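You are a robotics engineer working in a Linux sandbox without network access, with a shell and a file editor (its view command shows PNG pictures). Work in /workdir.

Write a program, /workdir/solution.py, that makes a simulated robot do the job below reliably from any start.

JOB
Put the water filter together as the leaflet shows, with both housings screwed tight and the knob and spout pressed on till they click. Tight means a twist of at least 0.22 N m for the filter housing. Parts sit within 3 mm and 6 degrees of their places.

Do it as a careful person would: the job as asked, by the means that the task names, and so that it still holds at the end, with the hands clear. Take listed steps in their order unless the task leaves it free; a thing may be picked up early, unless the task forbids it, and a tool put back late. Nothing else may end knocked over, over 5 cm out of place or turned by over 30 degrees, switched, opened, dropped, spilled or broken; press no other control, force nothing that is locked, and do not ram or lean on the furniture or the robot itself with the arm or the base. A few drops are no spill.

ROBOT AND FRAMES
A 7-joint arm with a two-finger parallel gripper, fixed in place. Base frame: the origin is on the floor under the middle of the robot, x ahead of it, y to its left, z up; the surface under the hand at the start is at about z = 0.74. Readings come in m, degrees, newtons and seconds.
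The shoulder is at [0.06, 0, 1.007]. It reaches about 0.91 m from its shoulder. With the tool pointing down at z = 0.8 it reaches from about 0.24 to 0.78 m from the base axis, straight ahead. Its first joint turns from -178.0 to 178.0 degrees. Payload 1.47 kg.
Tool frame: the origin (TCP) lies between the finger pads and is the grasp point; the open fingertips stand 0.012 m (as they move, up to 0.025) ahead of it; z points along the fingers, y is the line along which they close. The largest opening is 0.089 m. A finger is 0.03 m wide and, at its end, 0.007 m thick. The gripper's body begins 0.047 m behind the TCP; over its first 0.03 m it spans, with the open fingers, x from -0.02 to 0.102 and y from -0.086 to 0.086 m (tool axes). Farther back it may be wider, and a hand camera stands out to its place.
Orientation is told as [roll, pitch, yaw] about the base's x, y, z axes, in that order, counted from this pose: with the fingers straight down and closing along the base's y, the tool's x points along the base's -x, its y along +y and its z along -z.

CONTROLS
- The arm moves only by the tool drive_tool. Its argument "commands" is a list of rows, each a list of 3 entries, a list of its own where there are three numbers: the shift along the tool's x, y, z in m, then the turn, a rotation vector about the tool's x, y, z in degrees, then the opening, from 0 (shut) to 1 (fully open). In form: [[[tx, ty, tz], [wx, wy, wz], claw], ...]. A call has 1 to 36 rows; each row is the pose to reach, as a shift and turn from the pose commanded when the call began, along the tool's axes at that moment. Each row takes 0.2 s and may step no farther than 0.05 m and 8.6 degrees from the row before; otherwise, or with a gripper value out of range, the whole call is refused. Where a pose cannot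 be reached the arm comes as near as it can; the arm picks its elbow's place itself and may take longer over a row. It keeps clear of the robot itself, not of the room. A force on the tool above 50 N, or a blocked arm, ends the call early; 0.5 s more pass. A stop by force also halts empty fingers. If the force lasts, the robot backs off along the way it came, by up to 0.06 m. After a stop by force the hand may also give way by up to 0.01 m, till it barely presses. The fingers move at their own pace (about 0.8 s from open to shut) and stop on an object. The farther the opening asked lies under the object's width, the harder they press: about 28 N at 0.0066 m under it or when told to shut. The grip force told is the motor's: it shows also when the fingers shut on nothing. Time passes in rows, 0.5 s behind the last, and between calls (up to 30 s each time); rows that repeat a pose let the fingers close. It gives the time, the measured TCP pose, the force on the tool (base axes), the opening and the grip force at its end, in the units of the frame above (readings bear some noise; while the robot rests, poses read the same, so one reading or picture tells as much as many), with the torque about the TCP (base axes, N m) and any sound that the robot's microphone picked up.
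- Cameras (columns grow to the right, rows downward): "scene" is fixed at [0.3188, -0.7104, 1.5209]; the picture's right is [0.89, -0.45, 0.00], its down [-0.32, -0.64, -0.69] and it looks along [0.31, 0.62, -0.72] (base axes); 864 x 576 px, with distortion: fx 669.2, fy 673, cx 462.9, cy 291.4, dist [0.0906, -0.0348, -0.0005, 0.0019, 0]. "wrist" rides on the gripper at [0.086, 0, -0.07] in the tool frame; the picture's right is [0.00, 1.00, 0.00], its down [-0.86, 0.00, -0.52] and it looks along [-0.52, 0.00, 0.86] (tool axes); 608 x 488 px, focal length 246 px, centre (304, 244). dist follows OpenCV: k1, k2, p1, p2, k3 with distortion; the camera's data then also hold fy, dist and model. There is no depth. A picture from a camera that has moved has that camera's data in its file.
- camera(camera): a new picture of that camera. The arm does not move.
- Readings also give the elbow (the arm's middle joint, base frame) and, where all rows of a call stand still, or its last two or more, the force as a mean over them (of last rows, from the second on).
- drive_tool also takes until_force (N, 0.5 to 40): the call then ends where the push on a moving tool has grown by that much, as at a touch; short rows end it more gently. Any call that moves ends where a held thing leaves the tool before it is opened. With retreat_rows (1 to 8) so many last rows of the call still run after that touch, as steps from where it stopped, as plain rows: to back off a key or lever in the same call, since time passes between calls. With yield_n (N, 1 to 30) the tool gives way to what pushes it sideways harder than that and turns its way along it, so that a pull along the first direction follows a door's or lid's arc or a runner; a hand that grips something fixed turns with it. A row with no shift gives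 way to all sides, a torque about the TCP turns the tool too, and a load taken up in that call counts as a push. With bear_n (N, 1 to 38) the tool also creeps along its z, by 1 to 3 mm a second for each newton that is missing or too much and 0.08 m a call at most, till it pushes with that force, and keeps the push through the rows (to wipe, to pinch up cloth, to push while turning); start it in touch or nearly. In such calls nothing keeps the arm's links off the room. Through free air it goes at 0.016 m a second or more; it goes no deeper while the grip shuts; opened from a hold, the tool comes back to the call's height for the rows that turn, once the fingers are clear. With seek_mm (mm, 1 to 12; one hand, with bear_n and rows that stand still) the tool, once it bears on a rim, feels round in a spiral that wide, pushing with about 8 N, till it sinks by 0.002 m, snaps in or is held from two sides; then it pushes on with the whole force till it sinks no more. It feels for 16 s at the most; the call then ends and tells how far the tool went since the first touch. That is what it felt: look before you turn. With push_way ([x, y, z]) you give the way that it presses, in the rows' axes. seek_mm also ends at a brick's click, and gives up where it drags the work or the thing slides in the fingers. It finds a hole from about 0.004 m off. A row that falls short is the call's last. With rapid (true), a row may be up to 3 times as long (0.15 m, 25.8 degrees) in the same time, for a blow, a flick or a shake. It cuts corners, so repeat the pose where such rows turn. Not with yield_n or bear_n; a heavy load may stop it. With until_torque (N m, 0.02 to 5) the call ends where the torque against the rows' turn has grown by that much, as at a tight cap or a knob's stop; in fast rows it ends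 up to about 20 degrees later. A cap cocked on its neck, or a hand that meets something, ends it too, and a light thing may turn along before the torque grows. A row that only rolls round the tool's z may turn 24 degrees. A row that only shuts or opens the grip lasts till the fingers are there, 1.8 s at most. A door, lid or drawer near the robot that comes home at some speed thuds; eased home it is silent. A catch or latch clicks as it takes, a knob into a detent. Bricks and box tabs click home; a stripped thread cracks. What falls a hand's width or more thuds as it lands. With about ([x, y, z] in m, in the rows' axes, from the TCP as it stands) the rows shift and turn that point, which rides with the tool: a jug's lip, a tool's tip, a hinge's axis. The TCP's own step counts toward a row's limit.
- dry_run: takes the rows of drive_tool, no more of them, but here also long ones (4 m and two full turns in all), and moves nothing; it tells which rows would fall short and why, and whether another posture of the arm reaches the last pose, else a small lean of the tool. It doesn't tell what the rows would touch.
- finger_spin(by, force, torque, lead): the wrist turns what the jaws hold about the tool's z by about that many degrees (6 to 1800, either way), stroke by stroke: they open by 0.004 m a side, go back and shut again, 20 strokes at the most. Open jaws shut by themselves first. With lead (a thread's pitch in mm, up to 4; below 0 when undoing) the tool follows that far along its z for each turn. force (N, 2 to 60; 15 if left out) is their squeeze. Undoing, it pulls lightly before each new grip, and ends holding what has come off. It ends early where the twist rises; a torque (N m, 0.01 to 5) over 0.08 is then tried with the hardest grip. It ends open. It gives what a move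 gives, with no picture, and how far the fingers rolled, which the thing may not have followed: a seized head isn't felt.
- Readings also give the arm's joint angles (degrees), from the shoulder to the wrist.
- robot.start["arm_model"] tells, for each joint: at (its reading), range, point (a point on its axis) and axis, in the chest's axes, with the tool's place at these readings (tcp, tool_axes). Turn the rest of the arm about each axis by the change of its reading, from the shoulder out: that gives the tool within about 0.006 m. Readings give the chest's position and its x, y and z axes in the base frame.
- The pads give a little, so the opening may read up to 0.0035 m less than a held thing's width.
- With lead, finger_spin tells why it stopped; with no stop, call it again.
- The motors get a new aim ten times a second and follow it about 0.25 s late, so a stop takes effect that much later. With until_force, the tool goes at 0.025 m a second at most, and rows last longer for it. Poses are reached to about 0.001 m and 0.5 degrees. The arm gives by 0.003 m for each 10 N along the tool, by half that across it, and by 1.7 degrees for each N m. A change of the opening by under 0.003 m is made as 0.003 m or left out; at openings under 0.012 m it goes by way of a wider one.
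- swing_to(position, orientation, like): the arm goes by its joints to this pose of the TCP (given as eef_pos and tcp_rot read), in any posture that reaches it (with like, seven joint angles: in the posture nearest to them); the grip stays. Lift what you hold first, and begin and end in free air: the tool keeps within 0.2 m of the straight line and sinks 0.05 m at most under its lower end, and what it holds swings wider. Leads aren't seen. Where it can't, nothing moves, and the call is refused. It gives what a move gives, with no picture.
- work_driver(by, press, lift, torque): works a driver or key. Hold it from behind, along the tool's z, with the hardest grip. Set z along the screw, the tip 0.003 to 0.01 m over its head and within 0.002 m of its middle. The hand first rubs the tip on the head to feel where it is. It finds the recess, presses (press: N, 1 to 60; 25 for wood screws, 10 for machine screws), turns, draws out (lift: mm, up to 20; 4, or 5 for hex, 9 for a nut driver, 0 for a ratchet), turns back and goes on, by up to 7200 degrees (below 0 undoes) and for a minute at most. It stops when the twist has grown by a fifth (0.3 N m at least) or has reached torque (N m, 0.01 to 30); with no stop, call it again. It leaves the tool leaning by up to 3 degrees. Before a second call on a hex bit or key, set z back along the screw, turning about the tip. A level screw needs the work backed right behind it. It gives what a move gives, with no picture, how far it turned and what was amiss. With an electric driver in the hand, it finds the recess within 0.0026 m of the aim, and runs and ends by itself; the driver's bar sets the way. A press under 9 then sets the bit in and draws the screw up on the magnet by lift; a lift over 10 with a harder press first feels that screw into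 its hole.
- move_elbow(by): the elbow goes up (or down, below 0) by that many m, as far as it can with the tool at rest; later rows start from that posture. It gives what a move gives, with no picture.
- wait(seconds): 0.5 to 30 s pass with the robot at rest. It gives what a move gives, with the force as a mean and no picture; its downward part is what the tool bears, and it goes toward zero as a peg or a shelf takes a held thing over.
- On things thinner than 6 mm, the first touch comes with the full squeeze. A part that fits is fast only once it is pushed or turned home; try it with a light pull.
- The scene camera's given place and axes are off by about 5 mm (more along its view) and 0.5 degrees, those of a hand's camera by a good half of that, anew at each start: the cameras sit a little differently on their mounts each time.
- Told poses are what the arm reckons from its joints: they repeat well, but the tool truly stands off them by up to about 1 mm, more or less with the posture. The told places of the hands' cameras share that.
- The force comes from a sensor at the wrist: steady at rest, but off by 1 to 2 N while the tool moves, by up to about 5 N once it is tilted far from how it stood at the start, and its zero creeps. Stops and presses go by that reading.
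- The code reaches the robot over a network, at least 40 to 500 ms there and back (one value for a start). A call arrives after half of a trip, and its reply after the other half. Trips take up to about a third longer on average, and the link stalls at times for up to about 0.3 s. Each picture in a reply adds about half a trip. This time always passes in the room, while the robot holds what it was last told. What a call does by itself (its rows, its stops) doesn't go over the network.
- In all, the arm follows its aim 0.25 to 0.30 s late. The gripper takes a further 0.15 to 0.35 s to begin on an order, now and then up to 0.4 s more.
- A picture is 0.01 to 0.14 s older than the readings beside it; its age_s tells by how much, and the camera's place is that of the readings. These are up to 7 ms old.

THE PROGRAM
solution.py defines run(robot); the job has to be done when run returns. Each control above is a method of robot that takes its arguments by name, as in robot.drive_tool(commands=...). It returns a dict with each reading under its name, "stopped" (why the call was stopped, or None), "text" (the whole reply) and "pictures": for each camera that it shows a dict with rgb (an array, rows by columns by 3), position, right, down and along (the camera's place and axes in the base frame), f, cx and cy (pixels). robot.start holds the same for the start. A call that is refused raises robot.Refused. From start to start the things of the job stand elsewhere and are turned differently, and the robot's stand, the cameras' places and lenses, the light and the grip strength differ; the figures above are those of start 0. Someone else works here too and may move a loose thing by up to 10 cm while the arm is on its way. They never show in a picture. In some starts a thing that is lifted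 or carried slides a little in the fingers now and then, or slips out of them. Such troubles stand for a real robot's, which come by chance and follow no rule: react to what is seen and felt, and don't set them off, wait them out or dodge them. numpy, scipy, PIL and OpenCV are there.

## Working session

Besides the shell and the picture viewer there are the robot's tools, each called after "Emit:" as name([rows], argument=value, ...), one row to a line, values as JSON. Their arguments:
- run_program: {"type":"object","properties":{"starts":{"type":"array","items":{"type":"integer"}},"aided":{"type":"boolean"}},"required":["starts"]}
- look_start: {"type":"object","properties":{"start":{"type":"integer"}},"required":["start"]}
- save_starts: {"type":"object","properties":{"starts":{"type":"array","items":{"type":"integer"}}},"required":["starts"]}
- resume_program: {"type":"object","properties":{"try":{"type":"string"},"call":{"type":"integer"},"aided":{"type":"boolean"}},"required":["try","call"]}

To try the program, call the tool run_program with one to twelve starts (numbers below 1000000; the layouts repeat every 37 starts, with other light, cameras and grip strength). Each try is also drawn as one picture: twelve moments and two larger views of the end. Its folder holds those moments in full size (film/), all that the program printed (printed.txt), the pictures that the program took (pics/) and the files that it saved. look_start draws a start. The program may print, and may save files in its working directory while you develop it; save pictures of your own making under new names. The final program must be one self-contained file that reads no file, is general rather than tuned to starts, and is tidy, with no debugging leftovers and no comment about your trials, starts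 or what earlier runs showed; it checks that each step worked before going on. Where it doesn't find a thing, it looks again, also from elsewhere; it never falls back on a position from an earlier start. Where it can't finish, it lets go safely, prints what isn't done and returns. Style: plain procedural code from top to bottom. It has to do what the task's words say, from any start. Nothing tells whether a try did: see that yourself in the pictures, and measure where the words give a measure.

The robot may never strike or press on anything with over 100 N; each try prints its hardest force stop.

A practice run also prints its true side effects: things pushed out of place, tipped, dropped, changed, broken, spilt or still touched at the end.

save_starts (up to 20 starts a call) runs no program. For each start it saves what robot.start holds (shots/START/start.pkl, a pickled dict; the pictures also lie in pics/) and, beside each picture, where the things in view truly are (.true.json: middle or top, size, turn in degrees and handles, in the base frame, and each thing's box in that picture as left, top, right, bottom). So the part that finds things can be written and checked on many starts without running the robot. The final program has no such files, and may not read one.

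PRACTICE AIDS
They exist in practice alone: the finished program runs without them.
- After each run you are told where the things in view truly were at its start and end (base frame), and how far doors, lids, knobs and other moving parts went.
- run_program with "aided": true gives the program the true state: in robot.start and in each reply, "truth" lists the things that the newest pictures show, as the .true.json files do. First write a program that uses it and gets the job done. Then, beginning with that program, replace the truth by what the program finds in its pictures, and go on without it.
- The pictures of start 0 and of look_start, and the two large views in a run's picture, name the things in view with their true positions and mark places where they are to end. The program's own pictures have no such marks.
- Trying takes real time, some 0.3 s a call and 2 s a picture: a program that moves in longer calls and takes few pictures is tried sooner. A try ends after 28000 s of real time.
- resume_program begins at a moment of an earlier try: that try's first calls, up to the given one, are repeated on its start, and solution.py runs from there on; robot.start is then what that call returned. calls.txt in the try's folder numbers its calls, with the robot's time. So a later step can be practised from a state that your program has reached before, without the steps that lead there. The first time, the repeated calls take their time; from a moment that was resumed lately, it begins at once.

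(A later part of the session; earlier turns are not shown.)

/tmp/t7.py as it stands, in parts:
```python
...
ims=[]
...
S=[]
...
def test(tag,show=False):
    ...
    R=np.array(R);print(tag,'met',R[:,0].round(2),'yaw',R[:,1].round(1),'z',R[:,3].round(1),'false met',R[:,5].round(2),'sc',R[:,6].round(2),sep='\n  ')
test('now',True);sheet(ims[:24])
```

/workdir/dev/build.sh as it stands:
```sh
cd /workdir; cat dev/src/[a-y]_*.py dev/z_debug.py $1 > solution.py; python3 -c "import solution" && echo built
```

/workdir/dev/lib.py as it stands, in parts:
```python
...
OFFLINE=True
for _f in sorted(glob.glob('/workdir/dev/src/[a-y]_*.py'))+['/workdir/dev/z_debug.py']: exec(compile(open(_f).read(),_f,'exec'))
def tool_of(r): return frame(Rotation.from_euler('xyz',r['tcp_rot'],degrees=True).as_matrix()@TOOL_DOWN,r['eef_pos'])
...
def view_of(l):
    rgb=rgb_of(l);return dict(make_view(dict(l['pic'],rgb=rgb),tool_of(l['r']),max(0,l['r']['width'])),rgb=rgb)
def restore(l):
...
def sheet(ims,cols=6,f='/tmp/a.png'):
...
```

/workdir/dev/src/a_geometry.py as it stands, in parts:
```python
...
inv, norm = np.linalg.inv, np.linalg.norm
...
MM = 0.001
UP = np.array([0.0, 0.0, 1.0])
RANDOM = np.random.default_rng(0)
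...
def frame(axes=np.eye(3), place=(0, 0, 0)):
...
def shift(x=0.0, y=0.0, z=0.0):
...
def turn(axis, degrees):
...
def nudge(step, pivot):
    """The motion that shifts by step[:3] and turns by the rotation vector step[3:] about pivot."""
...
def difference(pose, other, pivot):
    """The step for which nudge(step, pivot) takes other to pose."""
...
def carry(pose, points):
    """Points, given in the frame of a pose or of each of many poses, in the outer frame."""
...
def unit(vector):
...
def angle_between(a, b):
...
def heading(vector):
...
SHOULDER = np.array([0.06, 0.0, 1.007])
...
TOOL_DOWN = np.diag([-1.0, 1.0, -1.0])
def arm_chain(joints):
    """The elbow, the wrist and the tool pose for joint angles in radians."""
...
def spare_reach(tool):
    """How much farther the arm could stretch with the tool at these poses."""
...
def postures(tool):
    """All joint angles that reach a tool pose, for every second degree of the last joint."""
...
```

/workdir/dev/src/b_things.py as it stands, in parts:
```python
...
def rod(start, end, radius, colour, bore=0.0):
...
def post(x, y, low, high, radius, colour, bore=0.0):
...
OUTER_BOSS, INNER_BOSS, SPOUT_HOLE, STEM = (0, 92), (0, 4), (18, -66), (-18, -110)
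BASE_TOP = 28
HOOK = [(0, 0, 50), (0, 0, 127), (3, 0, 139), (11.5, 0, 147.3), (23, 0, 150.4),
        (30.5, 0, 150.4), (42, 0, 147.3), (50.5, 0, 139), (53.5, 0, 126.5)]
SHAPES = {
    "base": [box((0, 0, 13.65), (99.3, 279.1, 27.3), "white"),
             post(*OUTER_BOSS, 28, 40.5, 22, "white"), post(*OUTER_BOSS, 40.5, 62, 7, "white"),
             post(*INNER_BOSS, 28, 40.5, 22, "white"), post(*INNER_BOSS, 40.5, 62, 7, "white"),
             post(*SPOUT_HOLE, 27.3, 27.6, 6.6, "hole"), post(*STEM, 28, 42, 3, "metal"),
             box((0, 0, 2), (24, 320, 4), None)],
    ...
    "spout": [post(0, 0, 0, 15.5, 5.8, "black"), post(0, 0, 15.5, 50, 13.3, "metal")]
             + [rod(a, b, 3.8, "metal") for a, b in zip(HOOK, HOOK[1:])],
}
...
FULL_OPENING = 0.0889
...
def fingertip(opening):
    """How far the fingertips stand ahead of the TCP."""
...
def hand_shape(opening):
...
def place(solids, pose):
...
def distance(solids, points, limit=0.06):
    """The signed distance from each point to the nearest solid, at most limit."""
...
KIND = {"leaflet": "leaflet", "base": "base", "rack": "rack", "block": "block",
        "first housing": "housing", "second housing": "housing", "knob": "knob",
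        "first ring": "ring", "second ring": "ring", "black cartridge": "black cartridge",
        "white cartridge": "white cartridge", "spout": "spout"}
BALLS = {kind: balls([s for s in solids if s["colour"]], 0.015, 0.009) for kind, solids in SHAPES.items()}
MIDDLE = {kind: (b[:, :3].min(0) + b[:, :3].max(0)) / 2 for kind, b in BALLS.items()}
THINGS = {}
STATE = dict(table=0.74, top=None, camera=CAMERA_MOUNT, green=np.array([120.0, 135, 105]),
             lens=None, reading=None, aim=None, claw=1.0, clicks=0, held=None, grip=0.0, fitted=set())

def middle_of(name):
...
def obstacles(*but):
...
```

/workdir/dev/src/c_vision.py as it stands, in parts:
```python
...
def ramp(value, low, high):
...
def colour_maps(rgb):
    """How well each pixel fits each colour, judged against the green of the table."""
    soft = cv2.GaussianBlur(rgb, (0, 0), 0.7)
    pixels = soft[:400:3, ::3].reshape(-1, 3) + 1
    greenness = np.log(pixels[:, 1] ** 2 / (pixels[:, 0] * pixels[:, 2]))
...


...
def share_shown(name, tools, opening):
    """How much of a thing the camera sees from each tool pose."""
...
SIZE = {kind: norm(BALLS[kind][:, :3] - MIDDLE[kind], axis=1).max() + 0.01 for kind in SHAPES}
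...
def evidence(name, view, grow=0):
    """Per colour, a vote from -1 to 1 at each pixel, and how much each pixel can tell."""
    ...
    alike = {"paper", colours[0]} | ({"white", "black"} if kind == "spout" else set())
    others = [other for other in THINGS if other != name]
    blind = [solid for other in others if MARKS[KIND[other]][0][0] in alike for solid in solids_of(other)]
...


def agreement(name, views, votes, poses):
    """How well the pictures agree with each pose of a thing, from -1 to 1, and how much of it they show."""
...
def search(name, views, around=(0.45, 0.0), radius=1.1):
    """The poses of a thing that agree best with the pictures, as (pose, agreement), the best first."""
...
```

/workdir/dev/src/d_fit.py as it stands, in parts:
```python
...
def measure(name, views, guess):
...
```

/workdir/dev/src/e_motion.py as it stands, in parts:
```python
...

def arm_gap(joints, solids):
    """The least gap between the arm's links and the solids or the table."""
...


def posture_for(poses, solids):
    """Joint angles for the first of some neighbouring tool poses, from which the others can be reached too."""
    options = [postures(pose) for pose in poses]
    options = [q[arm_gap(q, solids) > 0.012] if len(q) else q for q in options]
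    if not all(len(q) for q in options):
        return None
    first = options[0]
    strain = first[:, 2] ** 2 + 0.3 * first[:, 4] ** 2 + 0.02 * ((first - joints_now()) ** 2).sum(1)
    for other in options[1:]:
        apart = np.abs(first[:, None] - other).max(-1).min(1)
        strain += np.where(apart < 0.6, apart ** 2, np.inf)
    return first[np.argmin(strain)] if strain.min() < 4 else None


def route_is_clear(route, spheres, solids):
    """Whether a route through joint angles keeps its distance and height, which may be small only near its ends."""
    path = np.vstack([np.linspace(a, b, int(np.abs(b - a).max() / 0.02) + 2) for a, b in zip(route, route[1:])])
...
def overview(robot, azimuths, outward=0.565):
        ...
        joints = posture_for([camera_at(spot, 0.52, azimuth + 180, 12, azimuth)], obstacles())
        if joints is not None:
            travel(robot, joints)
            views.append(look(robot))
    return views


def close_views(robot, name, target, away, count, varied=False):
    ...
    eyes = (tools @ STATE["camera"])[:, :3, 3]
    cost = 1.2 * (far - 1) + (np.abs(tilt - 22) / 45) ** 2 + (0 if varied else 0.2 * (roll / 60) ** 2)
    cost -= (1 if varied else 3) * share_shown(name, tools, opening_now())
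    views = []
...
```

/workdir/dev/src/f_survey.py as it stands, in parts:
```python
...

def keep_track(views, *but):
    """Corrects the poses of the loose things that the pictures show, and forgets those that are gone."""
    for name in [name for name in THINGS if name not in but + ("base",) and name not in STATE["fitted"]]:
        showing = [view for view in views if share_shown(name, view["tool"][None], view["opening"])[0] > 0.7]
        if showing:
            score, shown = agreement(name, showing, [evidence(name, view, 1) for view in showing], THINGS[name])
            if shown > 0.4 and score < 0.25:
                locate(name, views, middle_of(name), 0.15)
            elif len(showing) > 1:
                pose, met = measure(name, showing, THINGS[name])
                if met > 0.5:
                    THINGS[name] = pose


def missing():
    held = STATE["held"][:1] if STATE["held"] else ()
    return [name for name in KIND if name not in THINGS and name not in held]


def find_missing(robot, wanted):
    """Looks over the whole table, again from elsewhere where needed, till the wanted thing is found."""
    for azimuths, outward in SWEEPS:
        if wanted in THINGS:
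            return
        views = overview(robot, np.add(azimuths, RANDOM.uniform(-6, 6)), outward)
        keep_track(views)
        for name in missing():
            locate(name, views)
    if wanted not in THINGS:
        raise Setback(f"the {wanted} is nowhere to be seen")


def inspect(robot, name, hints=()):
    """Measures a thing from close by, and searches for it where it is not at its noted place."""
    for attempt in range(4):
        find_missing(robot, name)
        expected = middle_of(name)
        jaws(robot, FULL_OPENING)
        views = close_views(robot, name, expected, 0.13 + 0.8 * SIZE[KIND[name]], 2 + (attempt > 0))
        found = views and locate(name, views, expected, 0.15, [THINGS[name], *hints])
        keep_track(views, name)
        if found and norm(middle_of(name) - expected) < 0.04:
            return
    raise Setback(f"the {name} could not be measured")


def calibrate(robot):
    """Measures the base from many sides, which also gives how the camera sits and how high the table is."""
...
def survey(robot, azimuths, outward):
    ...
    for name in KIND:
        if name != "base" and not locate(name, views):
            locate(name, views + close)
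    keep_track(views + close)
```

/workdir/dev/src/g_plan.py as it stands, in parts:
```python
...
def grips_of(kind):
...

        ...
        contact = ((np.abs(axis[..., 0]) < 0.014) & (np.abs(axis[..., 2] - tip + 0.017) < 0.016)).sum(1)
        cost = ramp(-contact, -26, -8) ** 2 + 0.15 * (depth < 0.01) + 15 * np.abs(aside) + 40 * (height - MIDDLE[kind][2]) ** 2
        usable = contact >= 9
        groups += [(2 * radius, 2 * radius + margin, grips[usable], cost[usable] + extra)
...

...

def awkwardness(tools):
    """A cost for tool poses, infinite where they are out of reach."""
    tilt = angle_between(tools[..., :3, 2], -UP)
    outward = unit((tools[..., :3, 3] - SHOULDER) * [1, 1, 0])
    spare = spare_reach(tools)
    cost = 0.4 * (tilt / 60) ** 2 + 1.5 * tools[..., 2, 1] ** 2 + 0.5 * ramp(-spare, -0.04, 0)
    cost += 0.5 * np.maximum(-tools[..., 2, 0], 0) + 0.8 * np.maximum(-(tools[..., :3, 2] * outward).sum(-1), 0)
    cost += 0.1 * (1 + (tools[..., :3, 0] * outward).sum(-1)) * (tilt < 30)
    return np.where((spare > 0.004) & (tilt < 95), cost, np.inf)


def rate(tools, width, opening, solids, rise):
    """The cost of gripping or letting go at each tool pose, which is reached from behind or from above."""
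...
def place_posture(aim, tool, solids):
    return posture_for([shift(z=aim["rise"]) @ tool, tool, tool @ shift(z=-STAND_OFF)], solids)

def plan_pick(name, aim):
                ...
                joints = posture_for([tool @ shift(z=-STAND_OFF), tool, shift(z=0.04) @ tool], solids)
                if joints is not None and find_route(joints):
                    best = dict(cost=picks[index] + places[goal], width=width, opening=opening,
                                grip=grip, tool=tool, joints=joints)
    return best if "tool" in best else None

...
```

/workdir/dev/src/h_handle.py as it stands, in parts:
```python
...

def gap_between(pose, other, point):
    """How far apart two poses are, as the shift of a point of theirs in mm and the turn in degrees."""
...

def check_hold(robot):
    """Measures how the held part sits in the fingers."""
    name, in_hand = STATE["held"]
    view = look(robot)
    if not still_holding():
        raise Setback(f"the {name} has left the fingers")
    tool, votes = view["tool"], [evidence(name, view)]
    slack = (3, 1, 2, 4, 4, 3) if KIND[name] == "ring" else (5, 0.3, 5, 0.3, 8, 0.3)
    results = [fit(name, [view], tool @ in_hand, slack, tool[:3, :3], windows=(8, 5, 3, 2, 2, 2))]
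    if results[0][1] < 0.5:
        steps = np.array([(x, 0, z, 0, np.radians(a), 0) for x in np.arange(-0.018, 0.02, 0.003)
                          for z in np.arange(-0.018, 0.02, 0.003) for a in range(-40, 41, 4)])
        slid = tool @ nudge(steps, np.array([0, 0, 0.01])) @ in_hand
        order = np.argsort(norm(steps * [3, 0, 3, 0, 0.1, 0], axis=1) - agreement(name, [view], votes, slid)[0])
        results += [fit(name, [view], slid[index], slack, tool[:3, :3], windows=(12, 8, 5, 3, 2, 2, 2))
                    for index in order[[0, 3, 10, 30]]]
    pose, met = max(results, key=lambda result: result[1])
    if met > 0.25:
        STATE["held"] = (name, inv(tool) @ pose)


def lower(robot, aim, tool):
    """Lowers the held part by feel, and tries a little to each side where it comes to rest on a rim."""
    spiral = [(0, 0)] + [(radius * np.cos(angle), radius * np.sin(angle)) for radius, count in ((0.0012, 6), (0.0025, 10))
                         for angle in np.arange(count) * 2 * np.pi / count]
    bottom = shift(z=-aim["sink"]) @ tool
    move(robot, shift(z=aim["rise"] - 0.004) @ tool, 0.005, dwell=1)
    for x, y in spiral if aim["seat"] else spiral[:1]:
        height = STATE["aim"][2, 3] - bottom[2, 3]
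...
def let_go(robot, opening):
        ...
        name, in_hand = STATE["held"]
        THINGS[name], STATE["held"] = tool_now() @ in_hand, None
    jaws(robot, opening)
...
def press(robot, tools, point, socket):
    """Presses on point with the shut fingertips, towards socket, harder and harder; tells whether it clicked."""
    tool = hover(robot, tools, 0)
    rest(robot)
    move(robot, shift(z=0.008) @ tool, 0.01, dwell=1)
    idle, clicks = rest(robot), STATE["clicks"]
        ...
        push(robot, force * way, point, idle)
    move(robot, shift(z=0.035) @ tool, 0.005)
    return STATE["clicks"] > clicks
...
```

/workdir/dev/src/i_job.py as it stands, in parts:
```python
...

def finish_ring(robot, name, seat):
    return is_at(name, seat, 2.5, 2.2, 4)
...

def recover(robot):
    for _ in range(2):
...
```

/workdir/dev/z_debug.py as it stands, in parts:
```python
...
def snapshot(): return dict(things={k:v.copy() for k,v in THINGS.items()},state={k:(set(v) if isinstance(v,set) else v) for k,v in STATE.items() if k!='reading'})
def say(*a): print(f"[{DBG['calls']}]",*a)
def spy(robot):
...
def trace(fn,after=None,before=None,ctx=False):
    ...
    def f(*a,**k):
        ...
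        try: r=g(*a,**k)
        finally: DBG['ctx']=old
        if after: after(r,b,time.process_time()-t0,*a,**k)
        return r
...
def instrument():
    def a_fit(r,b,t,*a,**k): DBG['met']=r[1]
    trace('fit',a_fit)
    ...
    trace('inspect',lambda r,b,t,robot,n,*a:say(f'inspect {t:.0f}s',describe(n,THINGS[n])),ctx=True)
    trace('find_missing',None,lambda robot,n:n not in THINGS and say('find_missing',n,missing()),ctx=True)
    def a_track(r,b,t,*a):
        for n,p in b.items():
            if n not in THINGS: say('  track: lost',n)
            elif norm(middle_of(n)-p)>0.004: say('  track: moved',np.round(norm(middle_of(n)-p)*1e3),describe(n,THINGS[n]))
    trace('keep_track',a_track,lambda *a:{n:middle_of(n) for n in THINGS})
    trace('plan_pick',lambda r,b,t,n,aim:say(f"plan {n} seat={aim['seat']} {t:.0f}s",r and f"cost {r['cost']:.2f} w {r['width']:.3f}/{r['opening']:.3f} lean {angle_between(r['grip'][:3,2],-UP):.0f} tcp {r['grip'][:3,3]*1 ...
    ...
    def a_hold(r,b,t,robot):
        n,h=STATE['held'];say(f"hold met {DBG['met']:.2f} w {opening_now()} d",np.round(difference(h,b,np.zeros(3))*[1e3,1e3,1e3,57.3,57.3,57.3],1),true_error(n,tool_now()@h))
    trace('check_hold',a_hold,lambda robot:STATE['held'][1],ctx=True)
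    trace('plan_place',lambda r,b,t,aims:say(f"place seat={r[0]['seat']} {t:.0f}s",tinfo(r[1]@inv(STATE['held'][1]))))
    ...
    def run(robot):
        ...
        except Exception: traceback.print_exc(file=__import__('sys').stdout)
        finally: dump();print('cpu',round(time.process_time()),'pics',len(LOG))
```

View /tmp/a.png

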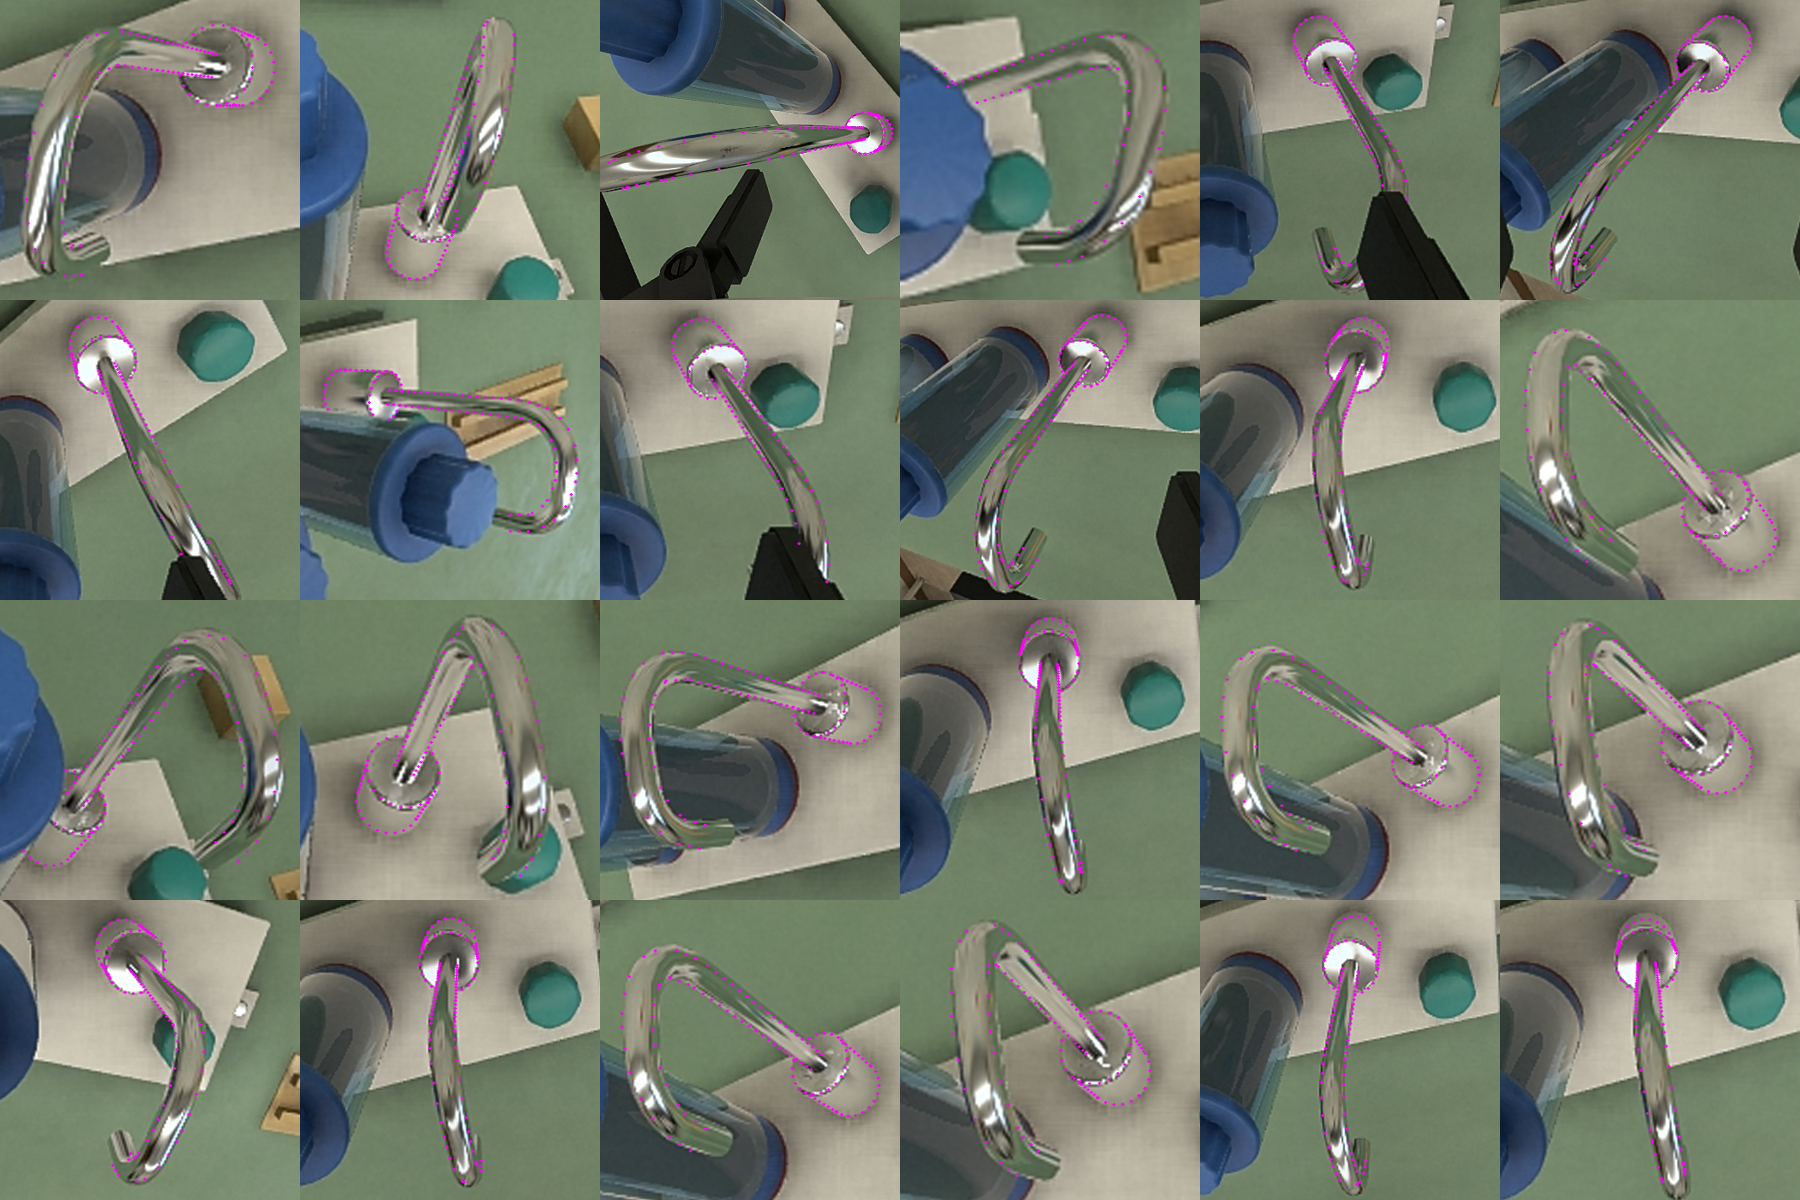

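```bash
cd /workdir; cat > /tmp/t8.py <<'E'
exec(open('/tmp/t7.py').read().split("test('now'")[0])
S0=S;S=S[1:12:2]+S[13::2]
def spout(p):
    h,r,w,e,t,c1,cr,r2=p
    a=np.radians([0,30,60,90])
    H=[(0,0,c1)]+[(r-r*np.cos(x),0,h-r+r*np.sin(x)) for x in a]+[(w-r2+r2*np.sin(x),0,h-r2+r2*np.cos(x)) for x in a]+[(w,0,e)]
    return [post(0,0,0,15.5,5.8,'black'),post(0,0,15.5,c1,cr,'metal')]+[rod(a,b,t,'metal') for a,b in zip(H,H[1:]) if norm(np.subtract(a,b))>.1]
def score(p):
    SHAPES['spout']=spout(p);tot=[]
    for s,V,t in S:
        THINGS.clear();THINGS.update(s['things']);STATE.update(s['state'])
        T=seat_pose(SPOUT_HOLE,-15.5+(t['centre'][2]-0.8305)*1e3)@turn(Z,t['yaw']+90)
        T,met=fit('spout',V,T,(.2,.2,.1,.1,.1,.2),windows=(2,))
        e=[edge_equations('spout',v,T,2) for v in V];o=np.concatenate([x[1] for x in e]);tr_=np.concatenate([x[2] for x in e])
        tot.append((tr_/(1+(o/.6)**2)).mean())
    return np.mean(tot)
p=np.array([150.4,20,53.5,120,4.2,50,13.5,20]);steps=[1,2,1,3,.25,1,.4,2];b=score(p)
for k in (1,1,.5):
    for i in range(len(p)):
        for sg in (1,-1):
            while True:
                q=p.copy();q[i]+=sg*k*steps[i];v=score(q)
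                if v>b+1e-4: p,b=q,v
                else: break
print(p,b);SHAPES['spout']=spout(p);S=S0;test('new',True);sheet(ims[:12])
E
time python3 /tmp/t8.py
```

```text
[150.9  24.   51.5 120.    4.2  50.5  13.1  14. ] 0.44666236226459827
new
  met
  [0.61 0.69 0.55 0.61 0.53 0.68 0.55 0.67 0.57 0.69 0.59 0.62 0.54 0.5  0.44 0.5  0.58 0.51]
  yaw
  [ 0.3 -0.   0.4 -1.7  0.6  0.2 -2.  -2.2  0.5  0.1  0.4 -1.   0.9 -1.4  0.8 -1.8  0.7 -0.3]
  z
  [ 0.1  0.2 -0.2  0.   0.1 -0.3 -0.2  0.1 -0.6  0.2  0.6 -0.7 -0.2 -1.1 -0.8 -0.6 -0.3 -0.3]
  false met
  [0.17 0.11 0.23 0.26 0.22 0.19 0.1  0.17 0.23 0.15 0.24 0.13 0.1  0.2  0.14 0.14 0.1  0.13]
  sc
  [0.04 0.49 0.29 0.46 0.27 0.21 0.56 0.35 0.49 0.15 0.52 0.33 0.32 0.43 0.44 0.44 0.19 0.49]
real	0m20.261s
user	0m19.690s
sys	0m0.646s
```

```bash
cd /workdir; cat > dev/ed.py <<'E'
def sub(f,a,b,n=1):
    f='/workdir/dev/src/'+f if '/' not in f else f
    import glob;f=glob.glob(f+'*')[0]
    s=open(f).read();assert a in s,(f,a);assert n==0 or s.count(a)==n,(f,a,s.count(a));open(f,'w').write(s.replace(a,b))
def func(f,name,text):
    """replace a whole top-level function"""
    import glob,re;f=glob.glob('/workdir/dev/src/'+f+'*')[0];s=open(f).read()
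    m=re.search(r'^def '+name+r'\(.*?(?=^\S|\Z)',s.replace('\ndef '+name+'(','\ndef '+name+'(',1),re.S|re.M)
    i=s.index('def '+name+'(');j=re.search(r'^\S',s[i+4:][s[i+4:].index('\n'):],re.M)
    j=len(s) if j is None else i+4+s[i+4:].index('\n')+j.start()
    open(f,'w').write(s[:i]+(text.strip('\n')+'\n\n\n' if text.strip() else '')+s[j:])
E
python3 - <<'E'
exec(open('/workdir/dev/ed.py').read())
sub('b_','''HOOK = [(0, 0, 50), (0, 0, 127), (3, 0, 139), (11.5, 0, 147.3), (23, 0, 150.4),
        (30.5, 0, 150.4), (42, 0, 147.3), (50.5, 0, 139), (53.5, 0, 126.5)]''','''HOOK = [(0, 0, 50), (0, 0, 127), (3.2, 0, 139), (12, 0, 147.7), (24, 0, 150.9),
        (37.5, 0, 150.9), (44.5, 0, 149), (49.6, 0, 144), (51.5, 0, 137), (51.5, 0, 120)]''')
sub('b_','rod(a, b, 3.8, "metal")','rod(a, b, 4.2, "metal")')
sub('b_','''lens=None, reading=None, aim=None, claw=1.0, clicks=0, held=None, grip=0.0, fitted=set())''','''lens=None, reading=None, aim=None, claw=1.0, clicks=0, held=None, grip=None,
             lost=set(), fast=set(), fitted=set())''')
sub('c_','others = [other for other in THINGS if other != name]','others = [other for other in THINGS if other != name and other not in STATE["lost"]]')
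func('c_','make_view','''
def make_view(picture, tool, opening, scale=1.0):
    rgb = cv2.resize(picture["rgb"], None, fx=scale, fy=scale, interpolation=cv2.INTER_AREA).astype(np.float32)
    centre = (np.array([picture["cx"], picture["cy"]]) + 0.5) * scale - 0.5
    maps = colour_maps(rgb)
    STATE["lens"] = dict(size=rgb.shape[:2], focal=picture["f"] * scale, centre=centre)
    return dict(STATE["lens"], maps=maps, tool=tool, opening=opening, hand=place(hand_shape(opening), tool),
                image=cv2.GaussianBlur(rgb, (0, 0), 0.5) / STATE["green"].astype(np.float32))
''')
sub('c_','soft[:400:3, ::3]','soft[:len(soft) * 4 // 5:3, ::3]')
func('e_','look','''
def look(robot, scale=1.0):
    rest(robot)
    return make_view(robot.camera(camera="wrist")["pictures"]["wrist"], tool_now(), opening_now(), scale)
''')
func('e_','posture_for','''
def posture_for(poses, solids):
    """Joint angles for the first of a chain of tool poses, from which the others can be reached in turn."""
    options = [postures(pose) for pose in poses]
    options = [q[arm_gap(q, solids) > 0.012] if len(q) else q for q in options]
    if not all(len(q) for q in options):
        return None
    first = current = options[0]
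    strain = first[:, 2] ** 2 + 0.3 * first[:, 4] ** 2 + 0.02 * ((first - joints_now()) ** 2).sum(1)
    strain += 3 * ramp(np.abs(first[:, 6]), 2.4, 3.0)
    for following in options[1:]:
        apart = np.abs(current[:, None] - following).max(-1) + 0.2 * norm(current[:, None] - following, axis=-1)
        strain += np.where(apart.min(1) < 0.7, apart.min(1) ** 2, np.inf)
        current = following[apart.argmin(1)]
    return first[np.argmin(strain)] if strain.min() < 5 else None
''')
func('e_','swing','''
def swing(robot, joints, halvings=3):
    """Takes the arm to joint angles, in two halves where it refuses to go at once."""
    tool = arm_chain(joints)[2]
    angles = Rotation.from_matrix(tool[:3, :3] @ TOOL_DOWN).as_euler("xyz", degrees=True)
    try:
        reply = note(robot.swing_to(position=tool[:3, 3].tolist(), orientation=angles.tolist(),
                                    like=np.degrees(joints).tolist()))
    except robot.Refused as refusal:
        if not halvings:
            raise Setback(str(refusal)) from refusal
        swing(robot, (joints_now() + joints) / 2, halvings - 1)
        return swing(robot, joints, halvings - 1)
    STATE["aim"] = tool_now() if reply["stopped"] else tool
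    if reply["stopped"]:
        raise Setback(reply["stopped"])
''')
sub('e_','''        if joints is not None:
            travel(robot, joints)
            views.append(look(robot))
    return views''','''        if joints is not None and find_route(joints):
            travel(robot, joints)
            views.append(look(robot))
    return views''')
sub('e_','''cost = 1.2 * (far - 1) + (np.abs(tilt - 22) / 45) ** 2 + (0 if varied else 0.2 * (roll / 60) ** 2)''','''cost = 1.2 * (far - 1) + (np.abs(tilt - 22) / 45) ** 2 + (0 if varied else 0.2 * (roll / 60) ** 2)
    cost += 0.5 * awkwardness(tools)''')
func('f_','locate','''
def overlaps(name, pose):
    """Whether a thing at this pose would be inside another one."""
    solids = [solid for solid in obstacles(name, *STATE["lost"]) if solid["colour"] not in (None, "metal")]
    return (distance(solids, carry(pose, BALLS[KIND[name]][:, :3])) < -0.004).mean() > 0.15


def locate(name, views, around=(0.45, 0.0), radius=1.1, hints=()):
    """Searches the pictures for a thing and notes its pose; tells whether it was found.

    A thing that is not found counts as lost, but its last pose is still avoided.
    """
    found = [(pose, score) for pose, score in search(name, views, around, radius) if not overlaps(name, pose)]
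    votes = [evidence(name, view) for view in views]
    best = 0.0
    for guess in list(hints) + [pose for pose, score in found[:3] if score > max(0.15, found[0][1] - 0.25)]:
        pose, met = measure(name, views, guess)
        score = agreement(name, views, votes, pose)[0]
        sure = met > 0.35 and met + score > 0.45 or KIND[name] != "spout" and met > 0.2 and score > 0.3
        if sure and met + 0.5 * score > best and not overlaps(name, pose):
            THINGS[name], best = pose, met + 0.5 * score
    STATE["lost"] = STATE["lost"] - {name} if best else STATE["lost"] | {name}
    return best > 0
''')
func('f_','keep_track','''
def keep_track(views, *but):
    """Corrects the poses of the loose things that the pictures show, and notices those that are gone."""
    for name in [name for name in THINGS if name not in {"base", *but} | STATE["fitted"] | STATE["lost"]]:
        showing = [view for view in views if share_shown(name, view["tool"][None], view["opening"])[0] > 0.7]
        if showing:
            score, shown = agreement(name, showing, [evidence(name, view, 1) for view in showing], THINGS[name])
            pose, met = measure(name, showing, THINGS[name])
            if shown > 0.4 and score + met < 0.25:
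                locate(name, views, middle_of(name), 0.15)
            elif len(showing) > 1 and met > 0.55:
                THINGS[name] = pose
''')
func('f_','missing','''
def missing():
    held = STATE["held"][:1] if STATE["held"] else ()
    return [name for name in KIND if name in STATE["lost"] or name not in THINGS and name not in held]
''')
func('f_','find_missing','''
def find_missing(robot, wanted):
    """Looks over the whole table, again from elsewhere where needed, till the wanted thing is found."""
    for azimuths, outward in SWEEPS:
        if wanted in missing():
            views = overview(robot, np.add(azimuths, RANDOM.uniform(-6, 6)), outward)
            keep_track(views)
            for name in missing():
                locate(name, views)
    if wanted not in THINGS:
        raise Setback(f"the {wanted} is nowhere to be seen")
''')
func('f_','inspect','''
def inspect(robot, name, hints=()):
    """Measures a thing from close by, and searches for it where it is not at its noted place."""
    jaws(robot, FULL_OPENING)
    for attempt in range(4):
        if attempt != 1 or name not in THINGS:
            find_missing(robot, name)
        expected = middle_of(name)
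        views = close_views(robot, name, expected, (0.13 + 0.8 * SIZE[KIND[name]]) * (1 + 0.5 * (attempt == 1)), 2)
        found = views and locate(name, views, expected, 0.15, [THINGS[name], *hints])
        keep_track(views, name)
        if found and norm(middle_of(name) - expected) < 0.04:
            return
    raise Setback(f"the {name} could not be measured")
''')
sub('f_','''    THINGS.clear()
''','''    THINGS.clear()
    STATE["lost"] = set()
''')
sub('f_','''        if name != "base" and not locate(name, views):
            locate(name, views + close)''','''        if name != "base" and not locate(name, views):
            locate(name, views + close)''')
# awkwardness moves to the motion file
s=open('/workdir/dev/src/g_plan.py').read()
func('g_','awkwardness','')
sub('e_','def arm_gap(','''def awkwardness(tools):
    """A cost for tool poses, infinite where they are out of reach."""
    tilt = angle_between(tools[..., :3, 2], -UP)
    outward = unit((tools[..., :3, 3] - SHOULDER) * [1, 1, 0])
    spare = spare_reach(tools)
    cost = 0.4 * (tilt / 60) ** 2 + 0.6 * ramp(tilt, 65, 95) + 1.5 * tools[..., 2, 1] ** 2 + 0.5 * ramp(-spare, -0.04, 0)
    cost += 0.5 * np.maximum(-tools[..., 2, 0], 0) + 0.8 * np.maximum(-(tools[..., :3, 2] * outward).sum(-1), 0)
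    cost += 0.05 * (1 - (tools[..., :3, 0] * outward).sum(-1)) ** 2
    return np.where((spare > 0.004) & (tilt < 95), cost, np.inf)


def arm_gap(''')
sub('g_','+ 15 * np.abs(aside) + 40 * (height - MIDDLE[kind][2]) ** 2','''+ 15 * np.abs(aside)
        cost += 40 * (height - (0.04 if kind == "spout" else MIDDLE[kind][2])) ** 2''')
func('h_','check_hold','''
def check_hold(robot):
    """Measures whether the held part has slid in the fingers, and notes how it sits there now."""
    name, in_hand = STATE["held"]
    kind, view = KIND[name], look(robot, 0.5)
    if not still_holding():
        raise Setback(f"the {name} has left the fingers")
    tool, votes = view["tool"], [evidence(name, view)]
    slack = (3, 1, 2, 4, 4, 3) if kind == "ring" else (4, 0.2, 4, 0.2, 5, 0.2)
    pose, met = fit(name, [view], tool @ in_hand, slack, tool[:3, :3], windows=(4, 3, 2, 2, 2))
    if met < 0.55:
        steps = np.array([(x, 0, z, 0, np.radians(a), 0) for x in np.arange(-0.018, 0.02, 0.003)
                          for z in np.arange(-0.018, 0.02, 0.003) for a in range(-40, 41, 4)])
        slid = tool @ nudge(steps, np.array([0, 0, 0.01])) @ in_hand
        order = np.argsort(norm(steps * [3, 0, 3, 0, 0.1, 0], axis=1) - agreement(name, [view], votes, slid)[0])
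        for guess in [tool @ in_hand, *slid[order[[0, 3, 10, 30]]]]:
            other, other_met = fit(name, [view], guess, slack, tool[:3, :3], windows=(8, 5, 3, 2, 2, 2))
            if other_met > met + 0.08:
                pose, met = other, other_met
    apart, turned = gap_between(pose, tool @ in_hand, np.zeros(3))
    if met > 0.25 and max(apart, turned / 2) > HOLD_NOISE[kind.split()[-1]]:
        STATE["held"] = (name, inv(tool) @ pose)
''')
sub('h_','def gap_between(','''HOLD_NOISE = dict(ring=0.3, cartridge=1.0, housing=1.5, knob=3.0, spout=3.0)
SPIRAL = [(radius * np.cos(angle), radius * np.sin(angle)) for radius, count in ((0, 1), (0.0013, 6), (0.0027, 10), (0.0042, 12))
          for angle in np.arange(count) * 2 * np.pi / count]


def gap_between(''')
sub('h_','''    spiral = [(0, 0)] + [(radius * np.cos(angle), radius * np.sin(angle)) for radius, count in ((0.0012, 6), (0.0025, 10))
                         for angle in np.arange(count) * 2 * np.pi / count]
''','')
sub('h_','spiral if aim["seat"] else spiral[:1]','SPIRAL')
func('h_','hover','''
def hover(robot, paths, opening):
    """Goes to just behind the start of the handiest of some paths of the tool, and gives that path."""
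    jaws(robot, opening)
    for path in paths[np.argsort(awkwardness(paths).sum(1))]:
        joints = posture_for([path[0] @ shift(z=-0.04), *path[::4], path[-1]], obstacles())
        if joints is not None and find_route(joints):
            travel(robot, joints)
            rest(robot)
            return path
    raise Setback("no way to the part")
''')
sub('h_','''    tool = hover(robot, tools, 0)
    rest(robot)
''','''    tool = hover(robot, tools[:, None], 0)[0]
''')
sub('h_','move(robot, shift(z=0.035) @ tool, 0.005)','move(robot, shift(z=0.04) @ tool, 0.005)')
sub('h_','''        THINGS[name], STATE["held"] = tool_now() @ in_hand, None''','''        THINGS[name], STATE["held"] = tool_now() @ in_hand, None''')
s=open('/workdir/dev/src/i_job.py').read()
i=s.index('def finish_ring');j=s.index('def recover(')
s=s[:i]+'''def screw_down(robot, name, seat):
    """Turns a housing by its top till the twist rises; tells whether it got tight."""
    top = carry(seat, (0, 0, 0.1355 + off_seat(name, seat)[1] * MM))
    tool = hover(robot, from_above(top, -0.0075)[:, None], 0.05)[0]
    if feel(robot, tool, 5, 0.004, dwell=2):
        raise Setback("the hand met something over the housing")
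    tight = False
    for _ in range(4):
        if not tight:
            reply = note(robot.finger_spin(by=540, force=15, torque=TIGHT, lead=3))
            tight = "torque asked for" in (reply["stopped"] or "")
    rest(robot)
    let_go(robot, 0.05)
    return tight


def press_knob(robot, name, seat):
    top = carry(seat, (0, 0, 0.023))
    return press(robot, from_above(top, fingertip(0)), top, seat[:3, 3])


def spout_yaw(seat):
    """By how many degrees the hook has to turn back to the front, without passing the housings."""
    return (heading(THINGS["spout"][:3, 0]) - heading(seat[:3, 0]) + 76) % 360 - 76


def press_spout(robot, name, seat):
    """Turns the spout by its hook till it points to the front, and presses it home; tells whether it clicked."""
    crown = np.array([0.026, 0, 0.1555])
    across = shift(*crown) @ turn(Z, [0, 180]) @ frame(TOOL_DOWN)
    for _ in range(3):
        poses = seat @ turn(Z, np.linspace(spout_yaw(seat), 0, int(abs(spout_yaw(seat)) / 5) + 3))
        path = hover(robot, poses @ across[:, None] @ shift(z=-0.009), 0.036)
        if feel(robot, path[0], 5, 0.004, dwell=2) or not 0.004 < jaws(robot, 0) < 0.014:
            raise Setback("the fingers missed the spout's hook")
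        for part in np.array_split(path[1:], len(path) // 30 + 1):
            drive(robot, np.concatenate([part, part[-1:], part[-1:]]))
        let_go(robot, 0.03)
        THINGS[name] = seat
        inspect(robot, name)
        if is_at(name, seat, 5, 7, 4) and abs(spout_yaw(seat)) < 4:
            return press(robot, seat @ across @ shift(z=-fingertip(0)), carry(seat, crown), seat[:3, 3])
    raise Setback("the spout does not stay turned to the front")


TIGHT = 0.3
APPROACH = dict(ring=(0.034, 0.0065, 0.02, 0.01), cartridge=(0.0, 0.0, 0.045, 0.008), housing=(0.009, 0.0, 0.125, 0.008),
                knob=(0.002, 0.0, 0.035, 0.007), spout=(0.002, 0.0, 0.04, 0.007))
STEPS = [("ring", OUTER_BOSS, 0, (2.5, 2.2, 4), None),
         ("ring", INNER_BOSS, 0, (2.5, 2.2, 4), None),
         ("white cartridge", OUTER_BOSS, 14.5, (2.5, 2.2, 4), None),
         ("black cartridge", INNER_BOSS, 14.5, (2.5, 2.2, 4), None),
         ("housing", OUTER_BOSS, 3.5, (5, 14, 6), screw_down),
         ("housing", INNER_BOSS, 3.5, (5, 14, 6), screw_down),
         ("knob", STEM, 0, (3, 7, 10), press_knob),
         ("spout", SPOUT_HOLE, -15.5, (12, 7, 9), press_spout)]


def do_step(robot, kind, spot, height, placed, make_fast):
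    """Brings a part of this kind to its seat and makes it fast; tells whether that worked."""
    seat = seat_pose(spot, height)
    for _ in range(12):
        try:
            names = [name for name in KIND if KIND[name] == kind and name not in STATE["fitted"]]
            name = min(names, key=lambda name: norm(middle_of(name) - seat[:3, 3]) if name in THINGS else 9)
            if STATE["held"] and STATE["held"][0] not in names:
                put_down(robot, spare_aims(STATE["held"][0], tool_now()[:3, 3]))
            if STATE["held"]:
                bring(robot, STATE["held"][0], seat)
                continue
            inspect(robot, name, [seat])
            if name not in STATE["fast"] and not is_at(name, seat, *placed):
                bring(robot, name, seat)
            elif name not in STATE["fast"] and make_fast:
                if make_fast(robot, name, seat):
                    STATE["fast"].add(name)
            elif is_at(name, seat, 3, 3, 5):
                THINGS[name] = seat
                STATE["fitted"].add(name)
                return True
        except (Setback, robot.Refused) as setback:
            print(f"{kind}: {setback}")
            recover(robot)
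    return False


'''+s[j:]
open('/workdir/dev/src/i_job.py','w').write(s)
sub('/workdir/dev/z_debug.py',"            if n not in THINGS: say('  track: lost',n)","            if n in STATE['lost']: say('  track: lost',n)")
sub('/workdir/dev/z_debug.py',"{n:middle_of(n) for n in THINGS})","{n:middle_of(n) for n in THINGS if n not in STATE['lost']})")
sub('/workdir/dev/z_debug.py',">0.004: say('  track: moved'",">0.008: say('  track: moved'")
sub('/workdir/dev/z_debug.py',"lambda robot,n:n not in THINGS and","lambda robot,n:n in missing() and")
sub('/workdir/dev/z_debug.py',"def a_fit(r,b,t,*a,**k): DBG['met']=r[1]","def a_fit(r,b,t,*a,**k): DBG['met']=r[1];DBG.setdefault('fits',[]).append(r)")
sub('/workdir/dev/z_debug.py',"""n,h=STATE['held'];say(f"hold met {DBG['met']:.2f} w {opening_now()} d",np.round(difference(h,b,np.zeros(3))*[1e3,1e3,1e3,57.3,57.3,57.3],1),true_error(n,tool_now()@h))""","""n,h=STATE['held'];P,m=DBG['fits'][0];sc=[1e3,1e3,1e3,57.3,57.3,57.3]
        say(f"hold met {m:.2f}/{max(f[1] for f in DBG['fits']):.2f} w {opening_now()} d",np.round(difference(inv(tool_now())@P,b,np.zeros(3))*sc,1),'TAKEN '+str(np.round(difference(h,b,np.zeros(3))*sc,1)) if h is not b and KIND[n]!='ring' else '',true_error(n,tool_now()@h))""")
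sub('/workdir/dev/z_debug.py',"lambda robot:STATE['held'][1],ctx=True)","lambda robot:(DBG.pop('fits',0),STATE['held'][1])[1],ctx=True)")
sub('/workdir/dev/z_debug.py',"""        finally: dump();print('cpu',round(time.process_time()),'pics',len(LOG))""","""        finally:
            dump();print('cpu',round(time.process_time()),'pics',len(LOG));open('trace.txt','w').write(''.join(TR))""")
sub('/workdir/dev/z_debug.py',"""def say(*a): print(f"[{DBG['calls']}]",*a)""","""TR=[];_print=print
def say(*a): TR.append(f"[{DBG['calls']}] "+' '.join(map(str,a))+'\\n');'OFFLINE' in globals() and _print(*a)
def print(*a,**k): _print(*a,**k);'OFFLINE' in globals() or say('!!',*a)""")
E
sed -n '/def from_above/,/^$/p' dev/src/i_job.py; bash dev/build.sh; python3 /tmp/t3.py 2>&1 | head -3
```

```text
def from_above(point, ahead):
    """Upright tool poses, turned in all ways, that have point that far ahead of the TCP."""
    return shift(*point) @ turn(Z, np.arange(0, 360, 15)) @ frame(TOOL_DOWN) @ shift(z=-ahead)

built
016_start0
plan first ring seat=True 0s cost 1.13 w 0.011/0.022 lean 0 tcp [ 0.     22.4    27.8465] tilt 0 yz -0.00 xz -0.00 spare 0.091
plan second ring seat=True 0s cost 1.13 w 0.011/0.022 lean 0 tcp [ 0.     22.4    27.8465] tilt 0 yz 0.00 xz 0.00 spare 0.041
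```

```bash
cd /workdir; sed -i 's/from_above(top, -0.0075)/from_above(top, 0.0075)/' dev/src/i_job.py; bash dev/build.sh
```

```text
built
```

Emit:
run_program(starts=[1,2,3,6,18,21], aided=true)

```text
start 1: the program ran to its end; ended at 878 s after 327 calls; force stops 0; side effects: none; picture: runs/018_start1/film.png
truly, at the start (base frame, m): sealing ring middle [0.59, -0.345, 0.754], turned -90.0 degrees; white filter cartridge middle [0.549, -0.167, 0.787], turned 101.0 degrees; sealing ring middle [0.59, -0.435, 0.754], turned -90.0 degrees; black filter cartridge middle [0.474, -0.069, 0.787], turned 168.0 degrees; filter housing middle [0.701, 0.079, 0.768], turned 50.0 degrees; filter housing middle [0.736, 0.319, 0.768], turned -104.0 degrees; spout middle [0.775, -0.029, 0.751], turned -20.0 degrees; tap knob middle [0.768, -0.496, 0.751], turned 83.0 degrees
truly, at the end (base frame, m): 
ring: the held thing left the tool; the commanded pose is now the measured one
housing: the first housing could not be measured
housing: the first housing could not be measured
housing: the first housing could not be measured
housing: the first housing could not be measured
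housing: the first housing could not be measured
housing: the first housing could not be measured
housing: the first housing could not be measured
housing: the first housing could not be measured
housing: the first housing could not be measured
housing: the first housing could not be measured
housing: the first housing could not be measured
not done: housing
cpu 324 pics 55

start 2: the program ran to its end; ended at 256 s after 157 calls; force stops 0; side effects: wf seal1 is still touched; picture: runs/018_start2/film.png
truly, at the start (base frame, m): sealing ring middle [0.54, -0.145, 0.754], turned -90.0 degrees; white filter cartridge middle [0.61, 0.457, 0.787], turned 7.0 degrees; sealing ring middle [0.54, -0.235, 0.754], turned -90.0 degrees; black filter cartridge middle [0.444, 0.148, 0.787], turned 8.0 degrees; filter housing middle [0.418, 0.331, 0.768], turned 84.0 degrees; filter housing middle [0.785, 0.455, 0.768], turned 69.0 degrees; spout middle [0.623, -0.139, 0.751], turned 126.0 degrees; tap knob middle [0.698, 0.062, 0.751], turned 27.0 degrees
truly, at the end (base frame, m): sealing ring middle [0.59, 0.192, 0.77], turned -81.0 degrees; white filter cartridge middle [0.61, 0.457, 0.787], turned 7.0 degrees; sealing ring middle [0.421, 0.084, 1.127], turned -54.0 degrees; black filter cartridge middle [0.444, 0.148, 0.787], turned 8.0 degrees; filter housing middle [0.418, 0.331, 0.768], turned 84.0 degrees; filter housing middle [0.785, 0.455, 0.768], turned 69.0 degrees; spout middle [0.623, -0.139, 0.751], turned 126.0 degrees; tap knob middle [0.698, 0.062, 0.751], turned 27.0 degrees
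ring: no place for the held part
ring: no place for the held part
ring: no place for the held part
ring: no place for the held part
ring: no place for the held part
ring: no place for the held part
ring: no place for the held part
ring: no place for the held part
ring: no place for the held part
ring: no place for the held part
ring: no place for the held part
ring: no place for the held part
not done: ring
cpu 34 pics 35

start 3: the program ran to its end; ended at 586 s after 369 calls; force stops 0; side effects: none; picture: runs/018_start3/film.png
truly, at the start (base frame, m): sealing ring middle [0.54, -0.145, 0.754], turned -90.0 degrees; white filter cartridge middle [0.452, 0.28, 0.787], turned 52.0 degrees; sealing ring middle [0.54, -0.235, 0.754], turned -90.0 degrees; black filter cartridge middle [0.74, 0.474, 0.787], turned 136.0 degrees; filter housing middle [0.473, 0.118, 0.768], turned -157.0 degrees; filter housing middle [0.674, 0.311, 0.768], turned -90.0 degrees; spout middle [0.666, 0.111, 0.751], turned 108.0 degrees; tap knob middle [0.677, -0.036, 0.751], turned 14.0 degrees
truly, at the end (base frame, m): sealing ring middle [0.59, 0.192, 0.77], turned -94.0 degrees; white filter cartridge middle [0.452, 0.28, 0.787], turned 52.0 degrees; sealing ring middle [0.59, 0.104, 0.77], turned -92.0 degrees; black filter cartridge middle [0.74, 0.474, 0.787], turned 136.0 degrees; filter housing middle [0.473, 0.118, 0.768], turned -157.0 degrees; filter housing middle [0.674, 0.311, 0.768], turned -90.0 degrees; spout middle [0.666, 0.111, 0.751], turned 108.0 degrees; tap knob middle [0.677, -0.036, 0.751], turned 14.0 degrees
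white cartridge: the white cartridge is no longer where it was
white cartridge: the white cartridge is no longer where it was
white cartridge: the white cartridge is no longer where it was
white cartridge: the white cartridge is no longer where it was
white cartridge: the white cartridge is no longer where it was
white cartridge: the white cartridge is no longer where it was
white cartridge: the white cartridge is no longer where it was
white cartridge: the white cartridge is no longer where it was
white cartridge: the white cartridge is no longer where it was
white cartridge: the white cartridge is no longer where it was
white cartridge: the white cartridge is no longer where it was
white cartridge: the white cartridge is no longer where it was
not done: white cartridge
cpu 82 pics 63

start 6: the program ran to its end; ended at 1067 s after 582 calls; force stops 0; side effects: none; picture: runs/018_start6/film.png
truly, at the start (base frame, m): sealing ring middle [0.59, -0.195, 0.754], turned -90.0 degrees; white filter cartridge middle [0.551, 0.449, 0.787], turned -64.0 degrees; sealing ring middle [0.59, -0.285, 0.754], turned -90.0 degrees; black filter cartridge middle [0.567, 0.073, 0.787], turned 164.0 degrees; filter housing middle [0.462, 0.078, 0.768], turned 131.0 degrees; filter housing middle [0.695, 0.303, 0.768], turned -16.0 degrees; spout middle [0.73, -0.2, 0.751], turned 80.0 degrees; tap knob middle [0.554, -0.075, 0.751], turned 34.0 degrees
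truly, at the end (base frame, m): sealing ring middle [0.64, 0.143, 0.77], turned -87.0 degrees; white filter cartridge middle [0.641, 0.143, 0.83], turned -59.0 degrees; sealing ring middle [0.64, 0.054, 0.77], turned -87.0 degrees; black filter cartridge middle [0.64, 0.055, 0.83], turned 169.0 degrees; filter housing middle [0.64, 0.054, 0.839], turned -176.0 degrees; filter housing middle [0.64, 0.142, 0.839], turned -74.0 degrees; spout middle [0.637, -0.016, 0.831], turned -90.0 degrees; tap knob middle [0.622, -0.06, 0.779], turned 29.0 degrees
cpu 71 pics 86

start 18: the program ran to its end; ended at 1240 s after 836 calls; force stops 0; side effects: none; picture: runs/018_start18/film.png
truly, at the start (base frame, m): sealing ring middle [0.54, 0.105, 0.754], turned -90.0 degrees; white filter cartridge middle [0.672, 0.491, 0.787], turned -56.0 degrees; sealing ring middle [0.54, 0.015, 0.754], turned -90.0 degrees; black filter cartridge middle [0.413, 0.555, 0.787], turned -154.0 degrees; filter housing middle [0.504, 0.376, 0.768], turned -137.0 degrees; filter housing middle [0.762, 0.461, 0.768], turned 118.0 degrees; spout middle [0.52, 0.201, 0.761], turned -177.0 degrees; tap knob middle [0.66, 0.215, 0.751], turned 75.0 degrees
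truly, at the end (base frame, m): sealing ring middle [0.54, 0.105, 0.754], turned -90.0 degrees; white filter cartridge middle [0.359, -0.201, 0.787], turned -66.0 degrees; sealing ring middle [0.517, -0.204, 0.742], turned -91.0 degrees; black filter cartridge middle [0.343, 0.531, 0.787], turned -153.0 degrees; filter housing middle [0.395, 0.399, 0.807], turned -100.0 degrees; filter housing middle [0.646, -0.126, 0.807], turned 121.0 degrees; spout middle [0.52, 0.201, 0.761], turned -177.0 degrees; tap knob middle [0.344, 0.221, 0.751], turned 96.0 degrees
not done: ring
cpu 166 pics 145

start 21: the program ran to its end; ended at 246 s after 158 calls; force stops 0; side effects: wf seal1 is still touched; picture: runs/018_start21/film.png
truly, at the start (base frame, m): sealing ring middle [0.539, -0.387, 0.754], turned -88.0 degrees; white filter cartridge middle [0.52, -0.172, 0.787], turned 178.0 degrees; sealing ring middle [0.496, -0.495, 0.755], turned -69.0 degrees; black filter cartridge middle [0.705, -0.058, 0.787], turned 94.0 degrees; filter housing middle [0.716, 0.111, 0.768], turned -142.0 degrees; filter housing middle [0.588, 0.232, 0.768], turned 103.0 degrees; spout middle [0.457, -0.533, 0.751], turned 103.0 degrees; tap knob middle [0.447, -0.361, 0.751], turned 9.0 degrees
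truly, at the end (base frame, m): sealing ring middle [0.59, -0.058, 0.77], turned -96.0 degrees; white filter cartridge middle [0.52, -0.172, 0.787], turned 178.0 degrees; sealing ring middle [0.42, -0.066, 1.128], turned 18.0 degrees; black filter cartridge middle [0.705, -0.058, 0.787], turned 94.0 degrees; filter housing middle [0.716, 0.111, 0.768], turned -142.0 degrees; filter housing middle [0.588, 0.232, 0.768], turned 103.0 degrees; spout middle [0.457, -0.533, 0.751], turned 103.0 degrees; tap knob middle [0.447, -0.361, 0.751], turned 9.0 degrees
ring: no place for the held part
ring: no place for the held part
ring: no place for the held part
ring: no place for the held part
ring: no place for the held part
ring: no place for the held part
ring: no place for the held part
ring: no place for the held part
ring: no place for the held part
ring: no place for the held part
ring: no place for the held part
ring: no place for the held part
not done: ring
cpu 35 pics 35
```

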